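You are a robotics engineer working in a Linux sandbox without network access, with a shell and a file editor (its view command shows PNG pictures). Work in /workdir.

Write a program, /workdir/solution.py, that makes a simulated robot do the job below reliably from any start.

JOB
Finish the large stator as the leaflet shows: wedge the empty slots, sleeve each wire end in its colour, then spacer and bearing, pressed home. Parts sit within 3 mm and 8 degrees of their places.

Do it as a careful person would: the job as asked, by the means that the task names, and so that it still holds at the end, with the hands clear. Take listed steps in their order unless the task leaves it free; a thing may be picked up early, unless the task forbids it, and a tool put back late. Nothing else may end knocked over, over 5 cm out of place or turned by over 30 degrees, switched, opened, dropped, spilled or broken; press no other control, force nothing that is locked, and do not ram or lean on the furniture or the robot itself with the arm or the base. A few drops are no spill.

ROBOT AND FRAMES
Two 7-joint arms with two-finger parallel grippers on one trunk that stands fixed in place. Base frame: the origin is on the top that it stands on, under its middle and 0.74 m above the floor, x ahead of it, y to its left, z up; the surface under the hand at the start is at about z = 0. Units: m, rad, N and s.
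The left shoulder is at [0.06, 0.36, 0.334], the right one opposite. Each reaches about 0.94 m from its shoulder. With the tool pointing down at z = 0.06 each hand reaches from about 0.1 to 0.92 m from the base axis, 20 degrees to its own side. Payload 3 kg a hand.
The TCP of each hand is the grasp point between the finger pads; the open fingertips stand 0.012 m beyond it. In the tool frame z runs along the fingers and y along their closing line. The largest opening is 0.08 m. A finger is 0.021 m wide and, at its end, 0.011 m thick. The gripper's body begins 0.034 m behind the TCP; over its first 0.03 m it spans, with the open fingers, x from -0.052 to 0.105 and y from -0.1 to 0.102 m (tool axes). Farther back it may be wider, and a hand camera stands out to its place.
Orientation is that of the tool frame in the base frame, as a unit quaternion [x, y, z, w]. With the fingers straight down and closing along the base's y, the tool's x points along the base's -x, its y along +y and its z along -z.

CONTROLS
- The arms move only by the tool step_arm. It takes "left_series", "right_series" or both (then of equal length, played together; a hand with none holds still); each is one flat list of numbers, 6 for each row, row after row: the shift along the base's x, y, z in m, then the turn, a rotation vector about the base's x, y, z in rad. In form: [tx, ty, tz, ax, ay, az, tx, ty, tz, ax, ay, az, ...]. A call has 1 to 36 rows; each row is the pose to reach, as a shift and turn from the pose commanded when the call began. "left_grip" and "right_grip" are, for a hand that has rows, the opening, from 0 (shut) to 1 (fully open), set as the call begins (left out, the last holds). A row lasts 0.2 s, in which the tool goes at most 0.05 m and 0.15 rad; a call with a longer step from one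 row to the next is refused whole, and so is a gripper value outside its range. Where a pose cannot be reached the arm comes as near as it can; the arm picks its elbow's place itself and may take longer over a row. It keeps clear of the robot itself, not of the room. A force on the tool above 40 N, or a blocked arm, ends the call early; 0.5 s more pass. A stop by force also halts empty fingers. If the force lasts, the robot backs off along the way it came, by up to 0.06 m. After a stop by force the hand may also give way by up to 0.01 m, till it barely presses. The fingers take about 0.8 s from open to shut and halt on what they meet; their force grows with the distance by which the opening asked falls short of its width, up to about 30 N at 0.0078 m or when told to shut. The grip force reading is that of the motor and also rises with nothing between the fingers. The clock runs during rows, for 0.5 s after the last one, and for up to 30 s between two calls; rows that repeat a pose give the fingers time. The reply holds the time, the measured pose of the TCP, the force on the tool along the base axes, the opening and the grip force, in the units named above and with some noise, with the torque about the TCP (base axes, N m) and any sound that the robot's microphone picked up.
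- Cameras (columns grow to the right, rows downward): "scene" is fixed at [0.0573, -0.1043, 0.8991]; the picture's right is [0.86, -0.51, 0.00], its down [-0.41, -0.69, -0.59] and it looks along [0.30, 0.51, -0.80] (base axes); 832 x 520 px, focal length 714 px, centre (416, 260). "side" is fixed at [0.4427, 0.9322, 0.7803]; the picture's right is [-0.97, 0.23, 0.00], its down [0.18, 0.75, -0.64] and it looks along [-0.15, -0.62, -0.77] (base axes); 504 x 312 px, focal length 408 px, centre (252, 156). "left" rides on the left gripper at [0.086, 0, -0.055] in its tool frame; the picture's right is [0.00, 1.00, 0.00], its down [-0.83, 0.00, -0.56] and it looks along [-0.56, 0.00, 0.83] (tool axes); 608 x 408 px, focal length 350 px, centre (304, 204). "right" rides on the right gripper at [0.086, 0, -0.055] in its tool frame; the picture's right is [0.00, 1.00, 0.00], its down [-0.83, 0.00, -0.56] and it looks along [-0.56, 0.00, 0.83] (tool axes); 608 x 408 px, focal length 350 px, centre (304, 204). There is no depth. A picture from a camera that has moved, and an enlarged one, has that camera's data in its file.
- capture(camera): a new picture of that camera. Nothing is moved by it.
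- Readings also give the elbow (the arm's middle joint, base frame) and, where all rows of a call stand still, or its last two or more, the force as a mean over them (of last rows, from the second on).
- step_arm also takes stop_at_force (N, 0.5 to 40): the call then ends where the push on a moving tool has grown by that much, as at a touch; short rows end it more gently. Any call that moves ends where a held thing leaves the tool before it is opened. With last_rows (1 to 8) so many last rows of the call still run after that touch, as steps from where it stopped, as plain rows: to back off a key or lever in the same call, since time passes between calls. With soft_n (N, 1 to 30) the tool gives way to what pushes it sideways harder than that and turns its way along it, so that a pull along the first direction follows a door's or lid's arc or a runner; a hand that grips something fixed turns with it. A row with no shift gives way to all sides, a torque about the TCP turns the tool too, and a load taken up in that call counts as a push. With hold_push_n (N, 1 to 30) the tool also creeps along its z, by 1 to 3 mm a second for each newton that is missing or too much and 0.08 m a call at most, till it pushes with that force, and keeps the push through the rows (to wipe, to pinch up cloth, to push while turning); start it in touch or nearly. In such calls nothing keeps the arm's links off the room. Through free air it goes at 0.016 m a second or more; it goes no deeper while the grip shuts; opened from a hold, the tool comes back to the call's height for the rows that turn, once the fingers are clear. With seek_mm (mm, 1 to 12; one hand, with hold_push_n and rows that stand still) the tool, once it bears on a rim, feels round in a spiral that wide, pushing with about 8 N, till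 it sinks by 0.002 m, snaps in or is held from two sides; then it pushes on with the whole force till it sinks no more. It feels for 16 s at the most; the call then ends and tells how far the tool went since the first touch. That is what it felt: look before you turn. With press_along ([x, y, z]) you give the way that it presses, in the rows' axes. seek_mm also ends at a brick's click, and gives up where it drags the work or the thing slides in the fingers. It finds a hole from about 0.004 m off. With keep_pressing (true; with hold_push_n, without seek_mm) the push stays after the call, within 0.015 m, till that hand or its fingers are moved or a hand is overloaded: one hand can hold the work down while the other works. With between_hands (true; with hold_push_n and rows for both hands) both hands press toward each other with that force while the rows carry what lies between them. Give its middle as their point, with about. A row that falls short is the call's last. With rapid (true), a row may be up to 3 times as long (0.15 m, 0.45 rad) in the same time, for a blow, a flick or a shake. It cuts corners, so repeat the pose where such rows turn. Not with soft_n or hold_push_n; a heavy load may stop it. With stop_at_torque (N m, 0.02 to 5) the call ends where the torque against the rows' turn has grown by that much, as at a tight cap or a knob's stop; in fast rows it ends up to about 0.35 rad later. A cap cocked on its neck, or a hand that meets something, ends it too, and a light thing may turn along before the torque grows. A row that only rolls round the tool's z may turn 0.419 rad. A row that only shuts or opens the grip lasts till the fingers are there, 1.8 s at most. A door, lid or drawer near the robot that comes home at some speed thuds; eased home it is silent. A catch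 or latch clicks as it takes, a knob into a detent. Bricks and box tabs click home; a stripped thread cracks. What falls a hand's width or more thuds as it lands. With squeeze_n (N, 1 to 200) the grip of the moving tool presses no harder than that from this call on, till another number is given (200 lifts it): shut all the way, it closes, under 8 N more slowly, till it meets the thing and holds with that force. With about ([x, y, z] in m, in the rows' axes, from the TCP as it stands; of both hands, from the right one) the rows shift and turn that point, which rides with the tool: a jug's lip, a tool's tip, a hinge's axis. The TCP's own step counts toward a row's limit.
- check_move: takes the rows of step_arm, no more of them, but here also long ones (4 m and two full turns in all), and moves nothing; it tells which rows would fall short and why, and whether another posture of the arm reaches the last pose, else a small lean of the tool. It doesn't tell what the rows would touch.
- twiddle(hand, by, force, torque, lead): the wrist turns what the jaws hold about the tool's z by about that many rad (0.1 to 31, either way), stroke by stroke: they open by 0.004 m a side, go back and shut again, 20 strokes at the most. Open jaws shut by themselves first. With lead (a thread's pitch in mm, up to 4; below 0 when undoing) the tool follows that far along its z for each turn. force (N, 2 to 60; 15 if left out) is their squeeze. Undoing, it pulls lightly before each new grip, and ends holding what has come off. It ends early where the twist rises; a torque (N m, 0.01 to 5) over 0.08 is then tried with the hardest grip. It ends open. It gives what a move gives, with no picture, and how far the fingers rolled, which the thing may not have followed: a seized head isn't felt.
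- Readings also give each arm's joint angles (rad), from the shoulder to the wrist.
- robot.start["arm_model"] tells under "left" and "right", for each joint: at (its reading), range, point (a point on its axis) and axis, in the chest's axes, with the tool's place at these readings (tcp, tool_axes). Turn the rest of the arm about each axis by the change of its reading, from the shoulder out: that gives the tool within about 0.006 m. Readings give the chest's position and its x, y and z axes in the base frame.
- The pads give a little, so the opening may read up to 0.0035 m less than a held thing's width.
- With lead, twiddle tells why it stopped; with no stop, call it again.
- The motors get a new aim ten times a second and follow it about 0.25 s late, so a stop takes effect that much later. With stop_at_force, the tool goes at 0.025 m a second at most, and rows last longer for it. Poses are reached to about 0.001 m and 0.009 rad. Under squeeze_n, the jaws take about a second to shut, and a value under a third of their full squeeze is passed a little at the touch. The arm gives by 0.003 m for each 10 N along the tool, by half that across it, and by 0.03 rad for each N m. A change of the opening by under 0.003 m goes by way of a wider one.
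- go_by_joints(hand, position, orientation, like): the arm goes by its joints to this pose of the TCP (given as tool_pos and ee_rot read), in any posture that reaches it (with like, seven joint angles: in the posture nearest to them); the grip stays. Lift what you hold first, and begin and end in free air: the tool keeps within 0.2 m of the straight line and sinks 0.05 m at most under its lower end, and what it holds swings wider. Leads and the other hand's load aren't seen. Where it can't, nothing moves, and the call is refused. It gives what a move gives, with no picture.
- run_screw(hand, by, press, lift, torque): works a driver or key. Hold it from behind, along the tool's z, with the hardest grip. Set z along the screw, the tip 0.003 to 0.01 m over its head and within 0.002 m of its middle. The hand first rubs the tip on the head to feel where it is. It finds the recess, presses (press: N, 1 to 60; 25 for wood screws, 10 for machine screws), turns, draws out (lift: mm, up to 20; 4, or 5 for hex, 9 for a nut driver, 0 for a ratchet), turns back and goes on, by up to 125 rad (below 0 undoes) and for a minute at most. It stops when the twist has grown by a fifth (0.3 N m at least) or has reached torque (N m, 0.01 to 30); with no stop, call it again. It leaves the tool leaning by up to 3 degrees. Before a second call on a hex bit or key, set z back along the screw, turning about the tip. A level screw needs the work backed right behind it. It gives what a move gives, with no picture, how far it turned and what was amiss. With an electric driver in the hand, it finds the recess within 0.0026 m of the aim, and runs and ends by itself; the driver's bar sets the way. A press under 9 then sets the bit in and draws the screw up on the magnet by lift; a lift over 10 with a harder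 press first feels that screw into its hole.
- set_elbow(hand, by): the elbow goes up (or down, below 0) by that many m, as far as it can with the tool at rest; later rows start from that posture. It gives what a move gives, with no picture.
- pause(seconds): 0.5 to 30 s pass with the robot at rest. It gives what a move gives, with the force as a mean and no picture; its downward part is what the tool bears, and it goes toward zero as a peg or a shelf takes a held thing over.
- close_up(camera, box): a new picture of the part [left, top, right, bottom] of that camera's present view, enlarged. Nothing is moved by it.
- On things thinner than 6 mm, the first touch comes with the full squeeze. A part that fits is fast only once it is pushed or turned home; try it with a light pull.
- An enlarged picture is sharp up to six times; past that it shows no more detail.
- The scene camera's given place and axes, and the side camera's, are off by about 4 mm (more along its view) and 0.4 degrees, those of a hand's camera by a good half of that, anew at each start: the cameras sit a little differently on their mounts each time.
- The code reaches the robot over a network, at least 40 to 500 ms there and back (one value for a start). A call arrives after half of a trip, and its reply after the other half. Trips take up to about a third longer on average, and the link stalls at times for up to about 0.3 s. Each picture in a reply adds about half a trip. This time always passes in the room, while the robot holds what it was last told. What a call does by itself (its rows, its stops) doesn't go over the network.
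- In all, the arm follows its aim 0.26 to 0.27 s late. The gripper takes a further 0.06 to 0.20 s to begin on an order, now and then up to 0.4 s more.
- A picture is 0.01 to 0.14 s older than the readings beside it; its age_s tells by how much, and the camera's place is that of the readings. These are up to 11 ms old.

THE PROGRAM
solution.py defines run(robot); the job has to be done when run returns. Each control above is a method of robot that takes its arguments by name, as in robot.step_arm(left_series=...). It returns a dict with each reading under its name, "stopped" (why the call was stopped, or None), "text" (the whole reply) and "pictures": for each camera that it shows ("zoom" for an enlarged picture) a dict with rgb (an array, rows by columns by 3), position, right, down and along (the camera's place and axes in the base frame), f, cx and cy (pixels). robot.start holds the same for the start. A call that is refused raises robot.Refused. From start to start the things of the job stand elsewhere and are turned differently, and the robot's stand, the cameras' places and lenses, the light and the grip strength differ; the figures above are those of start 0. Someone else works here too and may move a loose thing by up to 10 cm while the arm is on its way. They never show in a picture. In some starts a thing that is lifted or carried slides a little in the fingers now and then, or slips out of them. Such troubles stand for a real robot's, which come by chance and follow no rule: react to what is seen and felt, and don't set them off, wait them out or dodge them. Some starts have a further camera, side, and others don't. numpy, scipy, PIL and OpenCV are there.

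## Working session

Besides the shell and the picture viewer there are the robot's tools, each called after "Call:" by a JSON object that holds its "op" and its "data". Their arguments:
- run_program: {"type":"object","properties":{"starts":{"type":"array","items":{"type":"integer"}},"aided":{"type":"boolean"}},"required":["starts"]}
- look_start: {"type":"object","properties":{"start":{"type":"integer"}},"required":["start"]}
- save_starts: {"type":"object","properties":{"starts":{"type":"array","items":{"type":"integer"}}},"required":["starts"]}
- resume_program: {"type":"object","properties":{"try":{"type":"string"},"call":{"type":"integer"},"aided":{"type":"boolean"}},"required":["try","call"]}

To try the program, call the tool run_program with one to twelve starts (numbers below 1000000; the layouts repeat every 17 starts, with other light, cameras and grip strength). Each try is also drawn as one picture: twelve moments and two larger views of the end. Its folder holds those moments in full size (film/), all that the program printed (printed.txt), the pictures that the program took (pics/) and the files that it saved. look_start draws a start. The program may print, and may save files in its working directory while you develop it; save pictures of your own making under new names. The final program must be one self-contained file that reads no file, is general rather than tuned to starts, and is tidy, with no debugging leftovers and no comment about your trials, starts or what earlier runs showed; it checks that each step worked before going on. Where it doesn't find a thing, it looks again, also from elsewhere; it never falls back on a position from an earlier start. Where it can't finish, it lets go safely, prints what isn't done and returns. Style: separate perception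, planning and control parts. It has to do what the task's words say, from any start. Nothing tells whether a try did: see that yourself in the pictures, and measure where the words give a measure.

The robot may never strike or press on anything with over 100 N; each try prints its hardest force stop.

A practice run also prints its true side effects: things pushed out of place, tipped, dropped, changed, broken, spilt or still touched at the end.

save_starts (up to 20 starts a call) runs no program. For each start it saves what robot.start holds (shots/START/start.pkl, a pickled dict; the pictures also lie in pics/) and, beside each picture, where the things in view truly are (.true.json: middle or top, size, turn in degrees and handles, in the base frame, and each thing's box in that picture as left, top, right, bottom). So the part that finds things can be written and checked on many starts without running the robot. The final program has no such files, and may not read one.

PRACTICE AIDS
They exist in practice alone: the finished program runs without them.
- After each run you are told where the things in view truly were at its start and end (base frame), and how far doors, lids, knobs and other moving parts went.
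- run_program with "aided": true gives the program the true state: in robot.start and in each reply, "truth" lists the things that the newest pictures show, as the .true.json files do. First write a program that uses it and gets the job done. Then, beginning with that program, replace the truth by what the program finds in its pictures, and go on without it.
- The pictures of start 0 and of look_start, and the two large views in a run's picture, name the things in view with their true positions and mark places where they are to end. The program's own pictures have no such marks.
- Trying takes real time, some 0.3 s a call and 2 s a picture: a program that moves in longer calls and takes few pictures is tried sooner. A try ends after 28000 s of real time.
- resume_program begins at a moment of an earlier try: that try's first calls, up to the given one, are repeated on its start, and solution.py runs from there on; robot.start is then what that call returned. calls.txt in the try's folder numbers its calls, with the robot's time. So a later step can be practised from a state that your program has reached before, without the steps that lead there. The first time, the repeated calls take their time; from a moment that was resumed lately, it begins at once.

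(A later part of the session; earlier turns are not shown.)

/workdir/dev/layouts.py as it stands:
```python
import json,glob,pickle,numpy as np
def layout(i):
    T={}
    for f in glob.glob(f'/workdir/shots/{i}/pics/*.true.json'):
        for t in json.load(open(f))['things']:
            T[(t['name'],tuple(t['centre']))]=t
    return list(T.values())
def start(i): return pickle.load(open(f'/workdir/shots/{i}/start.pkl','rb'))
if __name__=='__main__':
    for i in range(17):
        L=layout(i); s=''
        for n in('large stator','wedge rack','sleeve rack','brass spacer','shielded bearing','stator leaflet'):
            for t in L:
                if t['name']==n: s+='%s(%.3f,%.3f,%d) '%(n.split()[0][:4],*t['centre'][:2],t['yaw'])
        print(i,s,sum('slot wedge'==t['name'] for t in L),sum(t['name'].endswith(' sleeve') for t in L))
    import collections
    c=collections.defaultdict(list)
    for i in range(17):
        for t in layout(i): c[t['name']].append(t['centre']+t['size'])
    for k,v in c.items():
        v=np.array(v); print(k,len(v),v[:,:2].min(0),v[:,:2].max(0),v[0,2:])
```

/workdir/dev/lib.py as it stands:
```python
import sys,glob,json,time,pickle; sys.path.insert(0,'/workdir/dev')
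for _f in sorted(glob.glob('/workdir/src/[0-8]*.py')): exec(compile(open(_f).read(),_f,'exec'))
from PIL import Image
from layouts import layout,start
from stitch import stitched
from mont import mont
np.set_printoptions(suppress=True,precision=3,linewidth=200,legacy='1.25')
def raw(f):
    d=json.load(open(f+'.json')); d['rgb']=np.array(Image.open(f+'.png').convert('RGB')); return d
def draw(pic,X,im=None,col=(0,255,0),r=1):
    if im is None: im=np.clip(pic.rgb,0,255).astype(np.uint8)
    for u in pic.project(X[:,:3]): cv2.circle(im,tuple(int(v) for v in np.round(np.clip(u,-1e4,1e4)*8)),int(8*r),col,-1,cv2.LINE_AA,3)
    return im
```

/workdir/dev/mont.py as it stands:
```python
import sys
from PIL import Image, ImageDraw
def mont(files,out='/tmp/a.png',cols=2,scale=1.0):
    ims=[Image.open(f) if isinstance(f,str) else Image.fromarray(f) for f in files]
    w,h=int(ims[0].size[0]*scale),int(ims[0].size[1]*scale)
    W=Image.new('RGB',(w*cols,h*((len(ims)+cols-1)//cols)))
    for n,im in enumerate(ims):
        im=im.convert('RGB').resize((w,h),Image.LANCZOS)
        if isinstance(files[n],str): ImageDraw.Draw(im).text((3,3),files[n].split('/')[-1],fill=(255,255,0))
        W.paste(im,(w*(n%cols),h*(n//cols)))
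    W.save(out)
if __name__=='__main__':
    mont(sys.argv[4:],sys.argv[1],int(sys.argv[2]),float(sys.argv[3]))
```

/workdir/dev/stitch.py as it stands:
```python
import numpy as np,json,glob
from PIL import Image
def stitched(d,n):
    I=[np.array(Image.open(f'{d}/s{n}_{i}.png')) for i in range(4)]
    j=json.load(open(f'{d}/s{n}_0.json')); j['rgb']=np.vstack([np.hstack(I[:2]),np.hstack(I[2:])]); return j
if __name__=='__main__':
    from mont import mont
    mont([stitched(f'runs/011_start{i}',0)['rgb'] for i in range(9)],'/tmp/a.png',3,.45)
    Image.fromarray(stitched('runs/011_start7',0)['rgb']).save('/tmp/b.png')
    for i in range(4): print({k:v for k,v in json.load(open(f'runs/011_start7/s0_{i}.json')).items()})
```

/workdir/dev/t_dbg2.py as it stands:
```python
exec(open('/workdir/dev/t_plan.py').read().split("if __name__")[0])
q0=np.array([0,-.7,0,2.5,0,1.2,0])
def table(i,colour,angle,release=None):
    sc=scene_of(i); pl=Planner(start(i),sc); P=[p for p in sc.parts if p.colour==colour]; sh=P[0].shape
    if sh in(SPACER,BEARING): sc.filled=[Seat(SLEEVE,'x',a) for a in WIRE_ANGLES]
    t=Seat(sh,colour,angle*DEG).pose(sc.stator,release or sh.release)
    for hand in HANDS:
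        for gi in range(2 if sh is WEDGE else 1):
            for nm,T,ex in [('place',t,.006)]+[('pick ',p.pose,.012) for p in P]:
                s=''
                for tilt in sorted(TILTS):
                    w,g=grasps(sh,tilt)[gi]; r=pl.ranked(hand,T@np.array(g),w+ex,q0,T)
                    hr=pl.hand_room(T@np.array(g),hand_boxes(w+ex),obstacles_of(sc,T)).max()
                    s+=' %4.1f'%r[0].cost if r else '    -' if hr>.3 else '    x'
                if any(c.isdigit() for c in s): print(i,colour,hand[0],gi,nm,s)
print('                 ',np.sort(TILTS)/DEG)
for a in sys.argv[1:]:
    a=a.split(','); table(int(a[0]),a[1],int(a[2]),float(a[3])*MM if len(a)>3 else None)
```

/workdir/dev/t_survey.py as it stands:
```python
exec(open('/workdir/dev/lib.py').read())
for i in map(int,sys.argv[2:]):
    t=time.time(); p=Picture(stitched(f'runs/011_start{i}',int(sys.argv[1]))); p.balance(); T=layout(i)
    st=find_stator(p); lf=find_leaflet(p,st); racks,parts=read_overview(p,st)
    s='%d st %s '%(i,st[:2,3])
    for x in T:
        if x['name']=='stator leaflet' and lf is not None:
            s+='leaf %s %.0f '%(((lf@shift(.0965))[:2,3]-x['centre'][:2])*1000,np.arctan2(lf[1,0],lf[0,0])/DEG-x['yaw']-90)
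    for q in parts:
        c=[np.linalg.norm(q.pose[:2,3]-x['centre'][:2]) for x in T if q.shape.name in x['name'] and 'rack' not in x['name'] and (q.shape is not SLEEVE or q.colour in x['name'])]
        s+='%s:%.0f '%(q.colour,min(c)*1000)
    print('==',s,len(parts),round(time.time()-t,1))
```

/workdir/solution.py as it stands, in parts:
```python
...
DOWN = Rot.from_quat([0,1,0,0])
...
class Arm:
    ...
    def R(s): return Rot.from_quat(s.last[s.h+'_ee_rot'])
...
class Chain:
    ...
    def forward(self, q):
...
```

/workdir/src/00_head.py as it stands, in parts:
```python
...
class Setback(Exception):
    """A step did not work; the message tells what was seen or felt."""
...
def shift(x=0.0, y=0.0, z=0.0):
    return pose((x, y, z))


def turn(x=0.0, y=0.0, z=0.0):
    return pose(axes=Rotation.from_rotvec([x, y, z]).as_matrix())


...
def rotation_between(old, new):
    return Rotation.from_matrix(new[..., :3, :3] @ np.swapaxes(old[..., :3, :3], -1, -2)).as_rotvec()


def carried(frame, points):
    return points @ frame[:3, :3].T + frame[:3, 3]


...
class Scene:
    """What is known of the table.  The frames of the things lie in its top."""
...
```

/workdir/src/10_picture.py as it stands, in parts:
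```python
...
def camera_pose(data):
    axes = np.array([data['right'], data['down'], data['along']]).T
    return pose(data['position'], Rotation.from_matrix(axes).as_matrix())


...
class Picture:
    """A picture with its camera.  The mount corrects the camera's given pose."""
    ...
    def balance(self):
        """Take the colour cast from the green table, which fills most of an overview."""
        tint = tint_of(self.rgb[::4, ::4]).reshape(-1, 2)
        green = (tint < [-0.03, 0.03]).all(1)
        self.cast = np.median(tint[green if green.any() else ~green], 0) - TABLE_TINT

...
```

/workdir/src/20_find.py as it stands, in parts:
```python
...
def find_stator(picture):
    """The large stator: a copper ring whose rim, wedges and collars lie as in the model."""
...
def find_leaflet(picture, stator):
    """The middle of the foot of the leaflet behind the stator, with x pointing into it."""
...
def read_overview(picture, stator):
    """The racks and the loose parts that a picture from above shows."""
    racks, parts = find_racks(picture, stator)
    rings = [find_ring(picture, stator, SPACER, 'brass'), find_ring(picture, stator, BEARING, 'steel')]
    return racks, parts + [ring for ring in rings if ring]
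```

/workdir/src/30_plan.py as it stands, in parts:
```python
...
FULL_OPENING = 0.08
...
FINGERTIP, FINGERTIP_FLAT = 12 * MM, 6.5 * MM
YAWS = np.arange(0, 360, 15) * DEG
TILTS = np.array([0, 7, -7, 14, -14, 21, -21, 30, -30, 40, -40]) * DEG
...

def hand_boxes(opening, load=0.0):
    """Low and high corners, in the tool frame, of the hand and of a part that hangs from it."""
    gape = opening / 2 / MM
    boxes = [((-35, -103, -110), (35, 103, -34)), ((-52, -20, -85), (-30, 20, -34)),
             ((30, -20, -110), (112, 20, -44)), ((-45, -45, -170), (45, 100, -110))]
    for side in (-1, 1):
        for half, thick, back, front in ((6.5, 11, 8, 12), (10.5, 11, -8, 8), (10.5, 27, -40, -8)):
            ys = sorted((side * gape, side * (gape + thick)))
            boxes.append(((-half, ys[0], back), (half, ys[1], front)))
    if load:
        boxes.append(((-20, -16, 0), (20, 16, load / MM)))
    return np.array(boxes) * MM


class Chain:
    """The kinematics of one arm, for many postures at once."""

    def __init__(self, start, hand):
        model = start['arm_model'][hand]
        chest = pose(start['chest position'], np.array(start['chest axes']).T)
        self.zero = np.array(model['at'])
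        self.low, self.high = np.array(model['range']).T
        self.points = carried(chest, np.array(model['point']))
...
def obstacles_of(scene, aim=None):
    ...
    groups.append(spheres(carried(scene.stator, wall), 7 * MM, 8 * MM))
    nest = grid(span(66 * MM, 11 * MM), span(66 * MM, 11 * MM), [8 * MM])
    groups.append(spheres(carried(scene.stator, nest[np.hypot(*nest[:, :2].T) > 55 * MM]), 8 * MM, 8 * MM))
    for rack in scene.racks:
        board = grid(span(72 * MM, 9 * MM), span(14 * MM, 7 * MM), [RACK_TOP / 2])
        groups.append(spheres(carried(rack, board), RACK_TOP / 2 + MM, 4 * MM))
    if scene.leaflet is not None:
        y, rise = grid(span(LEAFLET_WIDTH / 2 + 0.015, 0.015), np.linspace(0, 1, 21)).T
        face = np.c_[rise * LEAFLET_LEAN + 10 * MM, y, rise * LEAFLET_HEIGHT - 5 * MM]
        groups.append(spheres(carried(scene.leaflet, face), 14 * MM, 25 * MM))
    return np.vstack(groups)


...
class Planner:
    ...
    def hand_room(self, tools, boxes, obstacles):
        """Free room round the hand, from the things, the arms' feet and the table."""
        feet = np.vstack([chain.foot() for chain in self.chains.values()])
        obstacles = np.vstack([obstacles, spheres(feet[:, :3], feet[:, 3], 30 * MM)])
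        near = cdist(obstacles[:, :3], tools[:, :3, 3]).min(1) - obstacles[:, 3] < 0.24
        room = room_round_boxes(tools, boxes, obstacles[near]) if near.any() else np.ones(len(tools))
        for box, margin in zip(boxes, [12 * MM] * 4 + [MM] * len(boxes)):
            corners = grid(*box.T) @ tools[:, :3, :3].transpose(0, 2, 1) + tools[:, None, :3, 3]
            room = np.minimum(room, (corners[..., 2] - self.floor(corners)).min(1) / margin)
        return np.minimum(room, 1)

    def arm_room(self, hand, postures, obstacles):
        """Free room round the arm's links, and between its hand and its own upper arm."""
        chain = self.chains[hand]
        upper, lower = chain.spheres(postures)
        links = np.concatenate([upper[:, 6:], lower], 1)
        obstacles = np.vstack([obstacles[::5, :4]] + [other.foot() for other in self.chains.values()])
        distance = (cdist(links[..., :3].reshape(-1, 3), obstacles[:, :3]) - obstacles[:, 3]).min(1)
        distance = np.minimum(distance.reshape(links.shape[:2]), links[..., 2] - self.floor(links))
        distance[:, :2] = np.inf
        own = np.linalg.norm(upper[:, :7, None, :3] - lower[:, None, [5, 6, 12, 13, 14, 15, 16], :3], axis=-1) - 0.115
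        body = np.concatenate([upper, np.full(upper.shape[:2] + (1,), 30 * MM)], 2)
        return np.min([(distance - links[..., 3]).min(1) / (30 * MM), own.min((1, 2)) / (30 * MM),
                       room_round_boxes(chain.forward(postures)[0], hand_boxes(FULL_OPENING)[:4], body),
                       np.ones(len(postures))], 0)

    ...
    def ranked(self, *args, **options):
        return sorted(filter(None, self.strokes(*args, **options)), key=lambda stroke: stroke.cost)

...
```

```bash
cd /workdir; cat > src/40_control.py <<'E'
# ==========================================================================
# Control: one arm with its gripper and camera
# ==========================================================================

def floats(values):
    return [float(value) for value in np.ravel(values)]


class Arm:
    def __init__(self, robot, hand, planner):
        self.robot, self.hand, self.planner = robot, hand, planner
        self.reply = robot.start
        self.aim = self.pose
        self.load = 0.0
        self.mount, self.cast = None, np.zeros(2)
        camera = robot.start['pictures'][hand]
        self.view_size = np.array(camera['rgb'].shape[1::-1])
        self.view = dict(camera, rgb=np.zeros((1, 1, 3)))
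        self.camera = np.linalg.inv(pose(self.pose[:3, 3], planner.chains[hand].tool[:3, :3])) @ camera_pose(camera)

    def reading(self, name):
        return np.array(self.reply[f'{self.hand}_{name}'])

    @property
    def pose(self):
        return pose(self.reading('tool_pos'), Rotation.from_quat(self.reading('ee_rot')).as_matrix())

    @property
    def posture(self):
        return self.reading('joint angles')

    @property
    def width(self):
        return float(self.reading('width'))

    def travel(self, posture, goal=None):
        """Go through free air to this posture, or to the tool pose that it stands for."""
        route = self.planner.route(self.hand, self.posture, posture, self.load)
        if route is None:
            raise Setback('no clear way for the arm')
        tools = self.planner.chains[self.hand].forward(np.array(route))[0]
        if goal is not None:
            tools[-1] = goal
        for like, tool in zip(route, tools):
            try:
                self.reply = self.robot.go_by_joints(
                    hand=self.hand, position=floats(tool[:3, 3]), like=floats(like),
                    orientation=floats(Rotation.from_matrix(tool[:3, :3]).as_quat()))
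            except self.robot.Refused as refusal:
                raise Setback(f'the way was refused: {refusal}') from None
            self.aim = self.pose if self.reply['stopped'] else tool
            if self.reply['stopped']:
                raise Setback(f'stopped on the way: {self.reply["stopped"]}')

    def rows(self, goal, step):
        """Rows of step_arm for a straight line from the commanded pose to the goal."""
        move, twist = goal[:3, 3] - self.aim[:3, 3], rotation_between(self.aim, goal)
        count = int(np.clip(np.ceil(max(np.linalg.norm(move) / step, np.linalg.norm(twist) / 0.1)), 1, 30))
        return np.linspace(0, 1, count + 1)[1:, None] * np.r_[move, twist]

    def reaches(self, goal):
        reply = self.robot.check_move(**{f'{self.hand}_series': floats(self.rows(goal, 0.02))})
        return not reply.get(f'{self.hand} hand would fall short')

    def move(self, goal, step=0.02, rest=0, opening=None, force=None):
        """Move in a straight line, then rest for some rows.  Returns why it stopped early, or None."""
        rows = self.rows(goal, step)
        order = {f'{self.hand}_series': floats(np.vstack([rows] + [rows[-1]] * rest))}
        if opening is not None:
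            order[f'{self.hand}_grip'] = float(min(opening / FULL_OPENING, 1))
        if force is not None:
            order['stop_at_force'] = force
        self.reply = self.robot.step_arm(**order)
        stopped = self.reply['stopped'] or ('out of reach' if 'out of reach' in self.reply['text'] else None)
        self.aim = self.pose if stopped else goal
        return stopped

    def at_height(self, z):
        return shift(z=z - self.aim[2, 3]) @ self.aim

    def grip(self, opening):
        return self.move(self.aim, rest=1, opening=opening)

    def settle(self, goal, tolerance=0.45 * MM):
        """Bring the measured TCP over the goal's place."""
        self.move(goal, 4 * MM, rest=1)
        for _ in range(4):
            error = goal[:2, 3] - self.pose[:2, 3]
            if np.linalg.norm(error) < tolerance:
                break
            self.move(shift(*0.6 * error) @ self.aim, rest=1)

    def picture(self, data):
        return Picture(data, np.eye(4) if self.mount is None else self.mount, self.cast)

    def close_up(self, corner, size):
        box = np.round(np.r_[corner, corner + size]).astype(int).tolist()
        return self.robot.close_up(camera=self.hand, box=box)['pictures']['zoom']

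    def look(self, points):
        """A picture enlarged as far as it still holds these points."""
        local = carried(np.linalg.inv(self.pose @ self.camera), np.array(points))
        pixels = [self.view['cx'], self.view['cy']] + self.view['f'] * local[:, :2] / local[:, 2:]
        size = self.view_size * np.clip((np.ptp(pixels, axis=0) / self.view_size).max(), 0.2, 1)
        middle = (pixels.min(0) + pixels.max(0)) / 2
        return self.picture(self.close_up(np.clip(middle - size / 2, 0, self.view_size - size), size))

    def overview(self):
        """The camera's whole view at twice its size, from four enlarged quarters."""
        half = self.view_size // 2
        quarters = [[self.close_up(half * (column, row), half) for column in (0, 1)] for row in (0, 1)]
        rgb = np.vstack([np.hstack([quarter['rgb'] for quarter in row]) for row in quarters])
        picture = self.picture(dict(quarters[0][0], rgb=rgb))
        picture.balance()
        self.cast = picture.cast
        return picture

    def tool_in(self, picture):
        """Where the tool stood when its camera took the picture."""
        return picture.given @ np.linalg.inv(self.camera)


E
cat > dev/probe.py <<'E'
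np.set_printoptions(suppress=True,precision=3,linewidth=200)
def run(robot):
    sc=Scene(); pl=Planner(robot.start,sc); L=Arm(robot,'left',pl); R=Arm(robot,'right',pl)
    for a in(L,R): a.move(a.at_height(.42),.04)
    R.travel(np.array([0,-.9,0,2.5,0,1.4,0]))
    sc.stator=shift(.36,.17); sc.leaflet=shift(.54,.133)
    W=np.array([.36+.02547,.17+.02547,0])
    groups={-135:[(x,y) for y in(60,90,-90) for x in(-14,-19,-24,-29,-34)]+[(-40,0),(-46,0),(-51,0),(-56,0),(-45,14),(-45,22),(-45,30),(-45,-14),(-45,-22),(-45,-30)],
      45:[(x,y) for y in(60,90,-90) for x in(19,24,29,34)]+[(80,0),(92,0),(100,0),(106,0),(112,0),(95,14),(95,22),(95,30),(95,-14),(95,-22),(95,-30),(55,0),(55,14),(55,22),(55,-14),(55,-22)],
      -45:[(0,-92),(0,-97),(0,-101),(0,-105)],135:[(0,92),(0,97),(0,101),(0,105)]}
    L.grip(0)
    for yaw,pts in groups.items():
        A=turn(z=yaw*DEG)@DOWN
        for k,(x,y) in enumerate(pts):
            g=pose(W-A[:3,:3]@[x*MM,y*MM,0]+[0,0,.135],A[:3,:3])
            if k==0:
                L.move(L.at_height(max(.2,L.aim[2,3])))
                s=pl.ranked('left',[shift(z=.04)@g],0,L.posture,height=.2)
                if not s: print('no ik',yaw); break
                L.travel(s[0].posture,s[0].high)
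            L.move(g,.03); L.move(L.at_height(.087),.02,rest=1,force=3)
            if L.reply['stopped']: print(yaw,x,y,'early',L.pose[2,3]); L.move(L.at_height(.135)); continue
            st=L.move(L.at_height(.052),1.2*MM,force=2.5)
            w=carried(np.linalg.inv(L.pose),W+[0,0,.115])*1000
            print(yaw,(x,y),'wire in tool',w.round(1),'TOUCH' if st else 'free',L.reading('contact_force'))
            if 'first' not in groups.get('x',[]) and yaw==-135 and k==0: print(L.reply['text'])
            L.move(L.at_height(.135),.03)
E
cat src/[0-4]*.py dev/probe.py > solution.py
```

```text
(no output)
```

Call:
{"op": "run_program", "data": {"starts": [8]}}

```text
start 8: the program ran to its end; ended at 606 s after 258 calls; force stops 0; side effects: none; picture: runs/012_start8/film.png
truly, at the start (base frame, m): red sleeve middle [0.286, -0.002, 0.03], turned -84.0 degrees; yellow sleeve middle [0.294, -0.081, 0.03], turned -84.0 degrees; blue sleeve middle [0.282, 0.038, 0.03], turned -84.0 degrees; black sleeve middle [0.29, -0.041, 0.03], turned -84.0 degrees; slot wedge middle [0.304, 0.46, 0.02], turned -94.0 degrees; slot wedge middle [0.301, 0.42, 0.02], turned -94.0 degrees; slot wedge middle [0.299, 0.38, 0.02], turned -94.0 degrees; slot wedge middle [0.296, 0.34, 0.02], turned -94.0 degrees; brass spacer middle [0.353, 0.012, 0.006], turned 69.0 degrees; shielded bearing middle [0.469, 0.077, 0.005], turned -8.0 degrees; stator leaflet middle [0.636, 0.133, 0.133], turned -90.0 degrees; folded blue shorts middle [0.33, 0.683, 0.024], turned -89.0 degrees; folded grey shorts middle [0.324, 0.674, 0.008], turned -91.0 degrees; wedge rack middle [0.3, 0.4, 0.008], turned -94.0 degrees; large stator middle [0.36, 0.17, 0.061], turned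 -90.0 degrees; sleeve rack middle [0.288, -0.021, 0.014], turned -84.0 degrees
truly, at the end (base frame, m): red sleeve middle [0.286, -0.002, 0.03], turned -84.0 degrees; yellow sleeve middle [0.294, -0.081, 0.03], turned -84.0 degrees; blue sleeve middle [0.282, 0.038, 0.03], turned -84.0 degrees; black sleeve middle [0.29, -0.041, 0.03], turned -84.0 degrees; slot wedge middle [0.304, 0.46, 0.02], turned -94.0 degrees; slot wedge middle [0.301, 0.42, 0.02], turned -94.0 degrees; slot wedge middle [0.299, 0.38, 0.02], turned -94.0 degrees; slot wedge middle [0.296, 0.34, 0.02], turned -94.0 degrees; brass spacer middle [0.353, 0.012, 0.006], turned 69.0 degrees; shielded bearing middle [0.469, 0.077, 0.005], turned -8.0 degrees; large stator middle [0.36, 0.17, 0.061], turned -90.0 degrees; stator leaflet middle [0.636, 0.133, 0.133], turned -90.0 degrees; wedge rack middle [0.3, 0.4, 0.008], turned -94.0 degrees; sleeve rack middle [0.288, -0.021, 0.014], turned -84.0 degrees; yellow screwdriver middle [0.505, -0.532, 0.083], turned -90.0 degrees

-135 (-45, -30) wire in tool [-44.5 -30.3 -54.4] TOUCH [0.4 0.4 0.2]
45 (19, 60) wire in tool [ 19.4  59.9 -33.9] TOUCH [ 0.5 -0.1  0.7]
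45 (24, 60) wire in tool [ 23.6  60.5 -33.9] TOUCH [0.7 0.  0.7]
45 (29, 60) wire in tool [ 29.4  59.8 -34.1] TOUCH [ 0.  -0.5  0.6]
45 (34, 60) wire in tool [ 33.4  59.4 -41.7] TOUCH [ 0.  -1.   0.8]
45 (19, 90) wire in tool [ 20.   90.6 -34.2] TOUCH [-0.5  0.1  0.2]
45 (24, 90) wire in tool [ 22.9  90.  -34. ] TOUCH [0.1 0.6 0.9]
45 (29, 90) wire in tool [ 29.2  90.4 -34. ] TOUCH [0.6 0.  0.1]
45 (34, 90) wire in tool [ 35.1  89.7 -62.4] TOUCH [ 1.5  0.  -0.5]
45 (19, -90) wire in tool [ 18. -90. -34.] TOUCH [-0.7 -0.5  0.1]
45 (24, -90) wire in tool [ 24.2 -90.  -34.1] TOUCH [ 0.3 -0.5  0.2]
45 (29, -90) wire in tool [ 28.7 -90.2 -33.9] TOUCH [-0.5 -0.6  0.5]
45 (34, -90) wire in tool [ 34.4 -89.9 -52.5] TOUCH [0.1 0.  0.6]
45 (80, 0) wire in tool [ 78.9   0.8 -60. ] TOUCH [ 0.5 -0.5 -0.6]
45 (92, 0) wire in tool [ 92.1  -1.1 -51.2] TOUCH [ 0.4 -0.1  0.6]
45 (100, 0) wire in tool [100.8  -0.2 -56.4] TOUCH [ 0.2 -0.1  0.1]
45 (106, 0) wire in tool [105.6   0.1 -63.1] free [0.2 0.6 0.6]
45 (112, 0) wire in tool [111.6   0.2 -62.7] free [-0.1  0.3 -0.4]
45 (95, 14) wire in tool [ 94.7  13.7 -61.9] free [-0.5 -0.2  0. ]
45 (95, 22) wire in tool [ 94.5  22.1 -63.3] free [ 0.3 -0.3 -0.1]
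45 (95, 30) wire in tool [ 94.6  30.  -62.6] free [0.1 0.9 0.2]
45 (95, -14) wire in tool [ 94.5 -13.8 -63.2] free [ 0.2  1.  -0.2]
45 (95, -22) wire in tool [ 94.7 -21.1 -62.4] free [-0.5 -0.2 -0.7]
45 (95, -30) wire in tool [ 95.  -29.8 -62.4] free [-0.2  0.2  0.2]
45 (55, 0) wire in tool [ 54.7   0.1 -51. ] TOUCH [-0.4  0.3 -0.8]
45 (55, 14) wire in tool [ 54.7  14.6 -51.7] TOUCH [ 0.  -0.5  0. ]
45 (55, 22) wire in tool [ 55.1  21.8 -62.3] free [-1.1  0.3 -0.7]
45 (55, -14) wire in tool [ 55.  -14.3 -51.3] TOUCH [-0.6  0.6  0.1]
45 (55, -22) wire in tool [ 54.5 -22.3 -63.2] free [-0.1 -0.6  0.5]
-45 (0, -92) wire in tool [ -0.4 -92.4 -34. ] TOUCH [-0.2 -0.1  0.1]
-45 (0, -97) wire in tool [  0.9 -96.9 -34. ] TOUCH [-0.2  0.6  0.1]
-45 (0, -101) wire in tool [   0.1 -100.9  -35.3] TOUCH [ 1.4  1.1 -0.4]
-45 (0, -105) wire in tool [  -0.5 -105.3  -53.9] TOUCH [0.4 0.8 0.3]
135 (0, 92) wire in tool [  0.2  92.3 -34.1] TOUCH [-0.4  0.5  1.8]
135 (0, 97) wire in tool [ -1.   96.4 -33.8] TOUCH [0.6 0.7 1.8]
135 (0, 101) wire in tool [  1.5 101.8 -58.5] TOUCH [-0.2  0.3  0.7]
135 (0, 105) wire in tool [ -1.  104.4 -63.7] free [ 0.1 -0.3  0.1]
```

```bash
cd /workdir; head -48 runs/012_start8/printed.txt | cut -c1-220
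```

```text
-135 (-14, 60) wire in tool [-14.   60.6 -32.2] TOUCH [ 1.1 -0.4  0.4]
time: 16.3
left_tool_pos: [0.3526, 0.2481, 0.0825]
left_ee_rot: [0.924, 0.383, 0.001, 0.002]
left_contact_force: [1.1, -0.4, 0.4]
left_torque: [0.03, -0.02, -0.01]
left_width: 0.0
left_grasp_force: 22.6
left_joint angles: [0.367, -0.026, -0.002, 2.986, 0.003, 0.178, -1.993]
left_elbow: [0.127, 0.3342, 0.6517]
right_tool_pos: [0.3662, -0.3597, 0.4739]
right_ee_rot: [0.003, 0.997, -0.002, 0.071]
right_contact_force: [-0.4, -1.0, 0.1]
right_torque: [0.0, 0.01, 0.0]
right_width: 0.0799
right_grasp_force: 0.0
right_joint angles: [0.0, -0.901, 0.002, 2.499, -0.002, 1.4, 0.005]
right_elbow: [-0.1375, -0.3616, 0.5928]
left joints allow a turn about the tool's z of: [1.571, -4.014]
chest position: [0.0, 0.0001, 0.3341]
chest axes: [[1.0, 0.0, 0.0], [0.0, 1.0, 0.0], [0.0, 0.0, 1.0]]
stopped in row 5 (left hand): the force on the tool changed by as much as was asked; the commanded pose now lies on the row's line, as far along as the tool got
-135 (-19, 60) wire in tool [-18.9  59.4 -33.9] TOUCH [ 0.6 -0.6  0.2]
-135 (-24, 60) wire in tool [-24.5  60.2 -33.8] TOUCH [-0.3 -1.  -0.8]
-135 (-29, 60) wire in tool [-28.8  59.8 -33.5] TOUCH [-0.2 -0.7 -0.8]
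-135 (-34, 60) wire in tool [-34.6  59.7 -43.5] TOUCH [ 1.2  1.3 -0.8]
-135 (-14, 90) wire in tool [-13.9  90.6 -34. ] TOUCH [-0.2  0.6  0.8]
-135 (-19, 90) wire in tool [-18.9  89.6 -34.2] TOUCH [-0.5  1.1  0.5]
-135 (-24, 90) wire in tool [-24.1  89.7 -33.9] TOUCH [-0.9 -0.5 -0.8]
-135 (-29, 90) wire in tool [-28.7  90.2 -34.1] TOUCH [0.1 0.6 2.7]
-135 (-34, 90) wire in tool [-33.5  90.  -62.2] TOUCH [ 0.1  0.7 -0.5]
-135 (-14, -90) wire in tool [-13.6 -89.8 -33.9] TOUCH [0.3 1.2 0.5]
-135 (-19, -90) wire in tool [-19.7 -90.1 -34.1] TOUCH [0.  0.2 0.7]
-135 (-24, -90) wire in tool [-22.6 -89.5 -34. ] TOUCH [-0.3 -0.5  0.8]
-135 (-29, -90) wire in tool [-29.6 -90.1 -33.9] TOUCH [ 0.7  0.  -0.1]
-135 (-34, -90) wire in tool [-34.3 -90.8 -51.8] TOUCH [1.  0.4 0.6]
-135 (-40, 0) wire in tool [-40.    0.9 -45.1] TOUCH [0.5 0.6 0. ]
-135 (-46, 0) wire in tool [-46.2  -0.5 -44.9] TOUCH [ 0.3  0.2 -0.4]
-135 (-51, 0) wire in tool [-50.9   0.2 -44.8] TOUCH [-0.7 -0.3  0.3]
-135 (-56, 0) wire in tool [-55.7  -0.5 -63.7] free [ 0.  -1.1  0. ]
-135 (-45, 14) wire in tool [-44.6  14.  -44.7] TOUCH [-1.3 -0.6  0.3]
-135 (-45, 22) wire in tool [-45.4  21.5 -63.4] free [-1.1  0.2 -0.4]
-135 (-45, 30) wire in tool [-45.1  29.5 -63.7] free [ 0.1  0.7 -0.5]
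-135 (-45, -14) wire in tool [-45.1 -14.  -44.7] TOUCH [-0.3  0.1  0.5]
-135 (-45, -22) wire in tool [-45.6 -21.7 -61.7] TOUCH [ 0.5  0.4 -0.2]
-135 (-45, -30) wire in tool [-44.5 -30.3 -54.4] TOUCH [0.4 0.4 0.2]
45 (19, 60) wire in tool [ 19.4  59.9 -33.9] TOUCH [ 0.5 -0.1  0.7]
45 (24, 60) wire in tool [ 23.6  60.5 -33.9] TOUCH [0.7 0.  0.7]
```

```bash
cd /workdir
python3 - <<'E'
f='src/30_plan.py'; s=open(f).read()
a=s.index("def hand_boxes"); b=s.index("class Chain")
s=s[:a]+'''# Low and high corners in the tool frame: body, block, plug, camera rod, camera, camera's back, wrist.
HAND_BODY = np.array([((-33, -103, -110), (33, 101, -34)), ((-54, -19, -85), (-30, 19, -45)),
                      ((-54, -45, -85), (-30, -19, -53)), ((30, -18, -75), (75, 18, -51)),
                      ((75, -14, -75), (106, 14, -49)), ((30, -20, -110), (112, 20, -62)),
                      ((-45, -45, -170), (45, 100, -110))]) * MM


def hand_boxes(opening, load=0.0):
    """The hand's body, its fingers at this opening, and a part that hangs this far below the TCP."""
    gape, boxes = opening / 2 / MM, []
    for side in (-1, 1):
        for half, thick, back, front in ((6.5, 11, 8, 12), (10.5, 11, -8, 8), (10.5, 27, -40, -8)):
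            ys = sorted((side * gape, side * (gape + thick)))
            boxes.append(((-half, ys[0], back), (half, ys[1], front)))
    if load:
        boxes.append(((-20, -16, 0), (20, 16, load / MM)))
    return np.concatenate([HAND_BODY, np.array(boxes) * MM])


'''+s[b:]
s=s.replace("[12 * MM] * 4 + [MM] * len(boxes)","[12 * MM] * len(HAND_BODY) + [MM] * len(boxes)").replace("hand_boxes(FULL_OPENING)[:4]","HAND_BODY")
s=s.replace("YAWS = np.arange(0, 360, 15) * DEG","YAWS = np.arange(0, 360, 10) * DEG")
s=s.replace("face = np.c_[rise * LEAFLET_LEAN + 10 * MM, y, rise * LEAFLET_HEIGHT - 5 * MM]","face = np.c_[rise * LEAFLET_LEAN + 16 * MM, y, rise * LEAFLET_HEIGHT - 8 * MM]").replace("face), 14 * MM, 25 * MM))","face), 20 * MM, 16 * MM))")
s=s.replace("\n\n\n# Low and high corners","\n\n# Low and high corners")
open(f,'w').write(s)
E
python3 dev/t_dbg2.py 4,white,180 16,white,0 1,brass,0 12,steel,0 15,brass,0 12,brass,0 7,brass,0
```

```text
                  [-40. -30. -21. -14.  -7.   0.   7.  14.  21.  30.  40.]
4 white l 0 place     -    -    -  4.9  4.6    -  4.5  4.8    -    -    -
4 white l 0 pick    1.8  0.4  0.5  0.8  1.3  1.8  1.2  0.7  0.4  0.2  0.2
4 white l 0 pick    2.3  0.5  0.9  1.4  2.1    -  1.9  1.3  0.8  0.4  2.1
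4 white l 0 pick      -  2.3  1.6    -    -    -    -    -  1.5  0.8  3.0
4 white l 0 pick      x    x    -    -    -    -    -    -    -  2.0  3.3
4 white l 1 pick    2.3  2.1  2.4  2.9  2.9  3.6  2.6  2.0  1.8  1.8  2.0
4 white l 1 pick    2.2  2.0  2.0  2.5  3.3    -  3.2  2.2  1.7  1.7  1.9
4 white l 1 pick    2.1  1.9  2.1  2.7    -    -    -  2.5  1.8  1.6  1.9
4 white l 1 pick    2.1  1.9  2.2  3.0    -    -    -  2.8  1.9  1.6  1.8
4 white r 0 place     -  2.8  0.6  0.6  0.6  0.4  0.6  0.5  0.5  2.6    -
4 white r 1 place     x    x    x  2.2  1.1  0.4  1.4  2.5    x    x    x
16 white l 0 place     x    x    x  2.9  1.3  0.2  0.2  0.2  0.2  2.3    x
16 white l 1 pick      x    -    -    -    -    -    -    -    -    -  3.3
16 white r 0 place     x    x    x  2.9  1.3  0.3  0.3  0.3  0.3  2.4    x
16 white r 0 pick      x    x    x    x    x    x    x    x    x  3.3    x
16 white r 0 pick      x    x    x    -  1.6  1.6  1.5    x    x    x    x
16 white r 0 pick      x  1.9  0.7  1.1    x    x    x  1.9  2.3    x    x
16 white r 1 pick      x  2.0  1.9  1.9  2.0  2.2  2.0  2.5  1.9  2.0  2.2
16 white r 1 pick      x    x  2.0  2.0  2.1  2.3  2.1  1.9  2.0  2.0    x
16 white r 1 pick      x    x  4.4  2.3  2.1  2.3  2.1  1.9  2.0  2.1  2.9
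16 white r 1 pick      -    -  3.6  2.7  1.9  2.1  1.9  1.8  1.7  1.8  2.0
1 brass l 0 place     x  2.4  0.4  0.4  0.8  1.3  0.6  0.2  0.2  2.2    x
1 brass l 0 pick      x  2.8    x    x    x  2.7  2.2  1.4  1.5  2.2    x
12 steel l 0 place   1.7  0.3  0.4  0.4  0.8  1.3  0.6  0.2  0.1  0.1  1.4
12 steel r 0 place   2.0  4.1    -    -    -    -    -    -    -  4.3  4.1
15 brass l 0 place     x  2.4  0.4  0.4  0.4  0.4  0.2  0.2  0.2  2.2    x
15 brass r 0 place     x  2.4  0.4  0.3  0.3  0.3  0.3  0.3  0.3  2.4    x
12 brass l 0 place     x  2.4  0.4  0.4  0.8  1.3  0.6  0.2  0.2  2.2    x
7 brass l 0 place     x  2.4  0.4  0.5  1.0  1.6  0.8  0.3  0.2  2.2    x
7 brass r 0 place     x  2.4  0.4  0.3  0.3  0.3  0.3  0.3  0.3  2.4    x
7 brass r 0 pick      x  2.3  1.1  2.2    x    x    x    x    x    x  2.3
```

```bash
cd /workdir; cat > dev/sv.py <<'E'
import json
from PIL import Image
def run(robot):
    sc=Scene(); pl=Planner(robot.start,sc); L=Arm(robot,'left',pl); R=Arm(robot,'right',pl)
    for a in(L,R): a.move(a.at_height(.42),.04)
    R.travel(np.array([0,-.9,0,2.5,0,1.4,0]))
    cam=pose([.385,.25,.55],[[0,1,0],[1,0,0],[0,0,-1]])
    s=pl.ranked('left',[cam@np.linalg.inv(L.camera)],.08,L.posture)[0]
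    L.travel(s.posture,s.high); L.move(L.aim,rest=1)
    p=L.overview(); st=find_stator(p); lf=find_leaflet(p,st); racks,parts=read_overview(p,st)
    print('RES',st[:2,3],(lf@shift(.0965))[:2,3],np.arctan2(lf[1,0],lf[0,0])/DEG-90,len(parts))
E
cat src/[0-4]*.py dev/sv.py | grep -v '#DBG' > solution.py
```

```text
(no output)
```

Call:
{"op": "run_program", "data": {"starts": [12,15,16]}}

```text
start 12: the program ran to its end; ended at 14 s after 9 calls; force stops 0; side effects: none; picture: runs/013_start12/film.png
truly, at the start (base frame, m): red sleeve middle [0.299, 0.273, 0.03], turned -75.0 degrees; yellow sleeve middle [0.32, 0.195, 0.03], turned -75.0 degrees; blue sleeve middle [0.289, 0.311, 0.03], turned -75.0 degrees; black sleeve middle [0.31, 0.234, 0.03], turned -75.0 degrees; slot wedge middle [0.175, 0.663, 0.02], turned -66.0 degrees; slot wedge middle [0.192, 0.627, 0.02], turned -66.0 degrees; slot wedge middle [0.208, 0.59, 0.02], turned -66.0 degrees; slot wedge middle [0.225, 0.554, 0.02], turned -66.0 degrees; brass spacer middle [0.455, 0.516, 0.006], turned -2.0 degrees; shielded bearing middle [0.223, 0.456, 0.005], turned 8.0 degrees; ceiling fan motor leaflet middle [0.637, -0.18, 0.133], turned -90.0 degrees; cover screw middle [0.505, -0.135, 0.041], turned -90.0 degrees; upper motor cover middle [0.415, 0.045, 0.021], turned -70.0 degrees; yellow screwdriver middle [0.505, -0.232, 0.083], turned -90.0 degrees; cover screw middle [0.505, -0.165, 0.041], turned -90.0 degrees; wedge rack middle [0.2, 0.609, 0.008], turned -66.0 degrees
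truly, at the end (base frame, m): red sleeve middle [0.299, 0.273, 0.03], turned -75.0 degrees; yellow sleeve middle [0.32, 0.195, 0.03], turned -75.0 degrees; blue sleeve middle [0.289, 0.311, 0.03], turned -75.0 degrees; black sleeve middle [0.31, 0.234, 0.03], turned -75.0 degrees; slot wedge middle [0.175, 0.663, 0.02], turned -66.0 degrees; slot wedge middle [0.192, 0.627, 0.02], turned -66.0 degrees; slot wedge middle [0.208, 0.59, 0.02], turned -66.0 degrees; slot wedge middle [0.225, 0.554, 0.02], turned -66.0 degrees; brass spacer middle [0.455, 0.516, 0.006], turned -2.0 degrees; shielded bearing middle [0.223, 0.456, 0.005], turned 8.0 degrees; yellow screwdriver middle [0.505, -0.232, 0.083], turned -90.0 degrees; wound stator middle [0.45, -0.39, 0.061], turned -90.0 degrees
RES [0.36  0.474] [0.5975 0.495 ] -90.0 10

start 15: the program ran to its end; ended at 11 s after 9 calls; force stops 0; side effects: none; picture: runs/013_start15/film.png
truly, at the start (base frame, m): yellow sleeve middle [0.172, -0.039, 0.03], turned -114.0 degrees; blue sleeve middle [0.222, 0.07, 0.03], turned -114.0 degrees; slot wedge middle [0.313, 0.385, 0.02], turned -117.0 degrees; slot wedge middle [0.294, 0.349, 0.02], turned -117.0 degrees; slot wedge middle [0.276, 0.314, 0.02], turned -117.0 degrees; slot wedge middle [0.258, 0.278, 0.02], turned -117.0 degrees; brass spacer middle [0.384, 0.294, 0.006], turned -140.0 degrees; shielded bearing middle [0.296, 0.042, 0.005], turned -40.0 degrees; stator leaflet middle [0.566, 0.158, 0.133], turned -81.0 degrees; wedge rack middle [0.285, 0.332, 0.008], turned -117.0 degrees; large stator middle [0.36, 0.17, 0.061], turned -90.0 degrees; upper motor cover middle [0.415, -0.255, 0.021], turned -70.0 degrees; folded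 blue shorts middle [0.33, 0.683, 0.024], turned -89.0 degrees
truly, at the end (base frame, m): yellow sleeve middle [0.172, -0.039, 0.03], turned -114.0 degrees; blue sleeve middle [0.222, 0.07, 0.03], turned -114.0 degrees; slot wedge middle [0.313, 0.385, 0.02], turned -117.0 degrees; slot wedge middle [0.294, 0.349, 0.02], turned -117.0 degrees; slot wedge middle [0.276, 0.314, 0.02], turned -117.0 degrees; slot wedge middle [0.258, 0.278, 0.02], turned -117.0 degrees; brass spacer middle [0.384, 0.294, 0.006], turned -140.0 degrees; shielded bearing middle [0.296, 0.042, 0.005], turned -40.0 degrees; stator leaflet middle [0.566, 0.158, 0.133], turned -81.0 degrees; large stator middle [0.36, 0.17, 0.061], turned -90.0 degrees; yellow screwdriver middle [0.505, -0.532, 0.083], turned -90.0 degrees
RES [0.361 0.171] [0.56331192 0.16209593] -81.0 9

start 16: the program ran to its end; ended at 12 s after 9 calls; force stops 0; side effects: none; picture: runs/013_start16/film.png
truly, at the start (base frame, m): red sleeve middle [0.259, -0.067, 0.03], turned -56.0 degrees; yellow sleeve middle [0.304, -0.134, 0.03], turned -56.0 degrees; blue sleeve middle [0.237, -0.034, 0.03], turned -56.0 degrees; black sleeve middle [0.281, -0.101, 0.03], turned -56.0 degrees; slot wedge middle [0.204, 0.275, 0.02], turned -98.0 degrees; slot wedge middle [0.199, 0.235, 0.02], turned -98.0 degrees; slot wedge middle [0.194, 0.196, 0.02], turned -98.0 degrees; slot wedge middle [0.188, 0.156, 0.02], turned -98.0 degrees; brass spacer middle [0.326, 0.283, 0.006], turned -143.0 degrees; shielded bearing middle [0.206, 0.077, 0.005], turned -38.0 degrees; stator leaflet middle [0.497, 0.101, 0.133], turned -90.0 degrees; large stator middle [0.31, 0.12, 0.061], turned -90.0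 degrees; wedge rack middle [0.196, 0.216, 0.008], turned -98.0 degrees; folded blue shorts middle [0.28, 0.633, 0.024], turned -89.0 degrees
truly, at the end (base frame, m): red sleeve middle [0.259, -0.067, 0.03], turned -56.0 degrees; yellow sleeve middle [0.304, -0.134, 0.03], turned -56.0 degrees; blue sleeve middle [0.237, -0.034, 0.03], turned -56.0 degrees; black sleeve middle [0.281, -0.101, 0.03], turned -56.0 degrees; slot wedge middle [0.204, 0.275, 0.02], turned -98.0 degrees; slot wedge middle [0.199, 0.235, 0.02], turned -98.0 degrees; slot wedge middle [0.194, 0.196, 0.02], turned -98.0 degrees; slot wedge middle [0.188, 0.156, 0.02], turned -98.0 degrees; brass spacer middle [0.326, 0.283, 0.006], turned -143.0 degrees; shielded bearing middle [0.206, 0.077, 0.005], turned -38.0 degrees; stator leaflet middle [0.497, 0.101, 0.133], turned -90.0 degrees; yellow screwdriver middle [0.455, -0.582, 0.083], turned -90.0 degrees; large stator middle [0.31, 0.12, 0.061], turned -90.0 degrees
RES [0.312 0.119] [0.4955 0.087 ] -90.0 9
```

```bash
cd /workdir; cat >> dev/lib.py <<'E'
def zooms(run): return sorted(f[:-4] for f in glob.glob(f'/workdir/runs/{run}/pics/*_zoom.png'))
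def over(run,k=0):
    Z=[raw(f) for f in zooms(run)[k:k+4]]; p=Picture(dict(Z[0],rgb=np.vstack([np.hstack([z['rgb'] for z in Z[:2]]),np.hstack([z['rgb'] for z in Z[2:]])]))); p.balance(); return p
E
cat > /tmp/t.py <<'E'
exec(open('/workdir/dev/lib.py').read())
ims=[]
for i in (12,15,16):
    p=over(f'013_start{i}'); st=find_stator(p); lf=find_leaflet(p,st); r,parts=read_overview(p,st)
    im=None
    for q in parts: im=draw(p,q.pose[None,:3,3],im,(255,0,255),2)
    ims.append(im[40:760,150:1150])
mont(ims,'/tmp/a.png',3,.6)
E
python3 /tmp/t.py | grep -v "0.[0-3][0-9]* [01].[0-9]*$"
```

```text
stator score 0.68
leaflet [(0.93, array([0.501, 0.495])), (0.62, array([0.297, 0.162])), (0.57, array([0.705, 0.258]))]
racks [(0.96, array([0.304, 0.256])), (0.89, array([0.202, 0.61 ])), (0.65, array([ 0.504, -0.186])), (0.57, array([0.338, 0.416]))]
  station {'white': -0.0, 'black': -0.0, 'red': -0.0, 'yellow': 1.0, 'blue': -0.0}
  station {'white': -0.0, 'black': 1.0, 'red': -0.0, 'yellow': -0.0, 'blue': -0.0}
  station {'white': -0.0, 'black': -0.0, 'red': 1.0, 'yellow': -0.0, 'blue': -0.0}
  station {'white': 0.31, 'black': 0.69, 'red': -0.0, 'yellow': -0.0, 'blue': 0.98}
  station {'white': 1.0, 'black': -0.0, 'red': -0.0, 'yellow': -0.0, 'blue': -0.0}
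  station {'white': 1.0, 'black': -0.0, 'red': -0.0, 'yellow': -0.0, 'blue': -0.0}
  station {'white': 1.0, 'black': -0.0, 'red': -0.0, 'yellow': -0.0, 'blue': -0.0}
  station {'white': 1.0, 'black': -0.0, 'red': -0.0, 'yellow': -0.0, 'blue': -0.0}
   spacer [0.456 0.521] 0.85 0.96 1.0
   spacer [0.407 0.408] 0.53 0.45 1.0
   spacer [0.313 0.408] 0.52 0.4 1.0
   bearing [0.222 0.461] 0.99 0.96 1.0
   bearing [0.554 0.409] 0.59 0.57 1.0
   bearing [0.552 0.402] 0.53 0.55 1.0
stator score 0.74
leaflet [(0.98, array([0.468, 0.147])), (0.46, array([0.219, 0.087])), (0.4, array([ 0.51 , -0.081]))]
racks [(0.96, array([0.286, 0.332])), (0.92, array([0.2  , 0.018])), (0.75, array([0.098, 0.634])), (0.62, array([0.1 , 0.55]))]
  station {'white': 1.0, 'black': -0.0, 'red': -0.0, 'yellow': -0.0, 'blue': -0.0}
  station {'white': 1.0, 'black': -0.0, 'red': -0.0, 'yellow': -0.0, 'blue': -0.0}
  station {'white': 1.0, 'black': -0.0, 'red': -0.0, 'yellow': -0.0, 'blue': -0.0}
  station {'white': 1.0, 'black': -0.0, 'red': -0.0, 'yellow': -0.0, 'blue': -0.0}
  station {'white': -0.0, 'black': -0.0, 'red': -0.0, 'yellow': 1.0, 'blue': -0.0}
  station {'white': -0.0, 'black': 1.0, 'red': -0.0, 'yellow': -0.0, 'blue': -0.0}
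  station {'white': -0.0, 'black': -0.0, 'red': 1.0, 'yellow': -0.0, 'blue': -0.0}
  station {'white': 0.31, 'black': 0.03, 'red': -0.0, 'yellow': -0.0, 'blue': 1.0}
   spacer [0.315 0.235] 0.61 0.46 1.0
   spacer [0.408 0.235] 0.56 0.45 1.0
   spacer [0.682 0.038] 0.5 0.5 1.0
   bearing [0.297 0.042] 1.0 0.96 1.0
   bearing [0.538 0.003] 0.51 0.4 0.67
stator score 0.7
leaflet [(0.93, array([0.399, 0.087])), (0.42, array([0.153, 0.141])), (0.39, array([ 0.402, -0.144]))]
racks [(0.95, array([0.198, 0.216])), (0.91, array([ 0.274, -0.082])), (0.45, array([0.318, 0.176])), (0.35, array([0.208, 0.3  ]))]
  station {'white': 1.0, 'black': -0.0, 'red': -0.0, 'yellow': -0.0, 'blue': -0.0}
  station {'white': 1.0, 'black': -0.0, 'red': -0.0, 'yellow': -0.0, 'blue': -0.0}
  station {'white': 1.0, 'black': -0.0, 'red': -0.0, 'yellow': -0.0, 'blue': -0.0}
  station {'white': 1.0, 'black': -0.0, 'red': -0.0, 'yellow': -0.0, 'blue': -0.0}
  station {'white': -0.0, 'black': -0.0, 'red': -0.0, 'yellow': 1.0, 'blue': -0.0}
  station {'white': -0.0, 'black': 1.0, 'red': -0.0, 'yellow': -0.0, 'blue': -0.0}
  station {'white': -0.0, 'black': -0.0, 'red': 1.0, 'yellow': -0.0, 'blue': -0.0}
  station {'white': 0.31, 'black': 0.36, 'red': -0.0, 'yellow': -0.0, 'blue': 1.0}
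   spacer [0.36  0.185] 0.57 0.43 1.0
   spacer [0.266 0.185] 0.55 0.45 1.0
   spacer [ 0.638 -0.155] 0.52 0.47 1.0
   bearing [0.208 0.077] 1.0 0.9 1.0
   bearing [ 0.438 -0.052] 0.42 0.4 0.83
```

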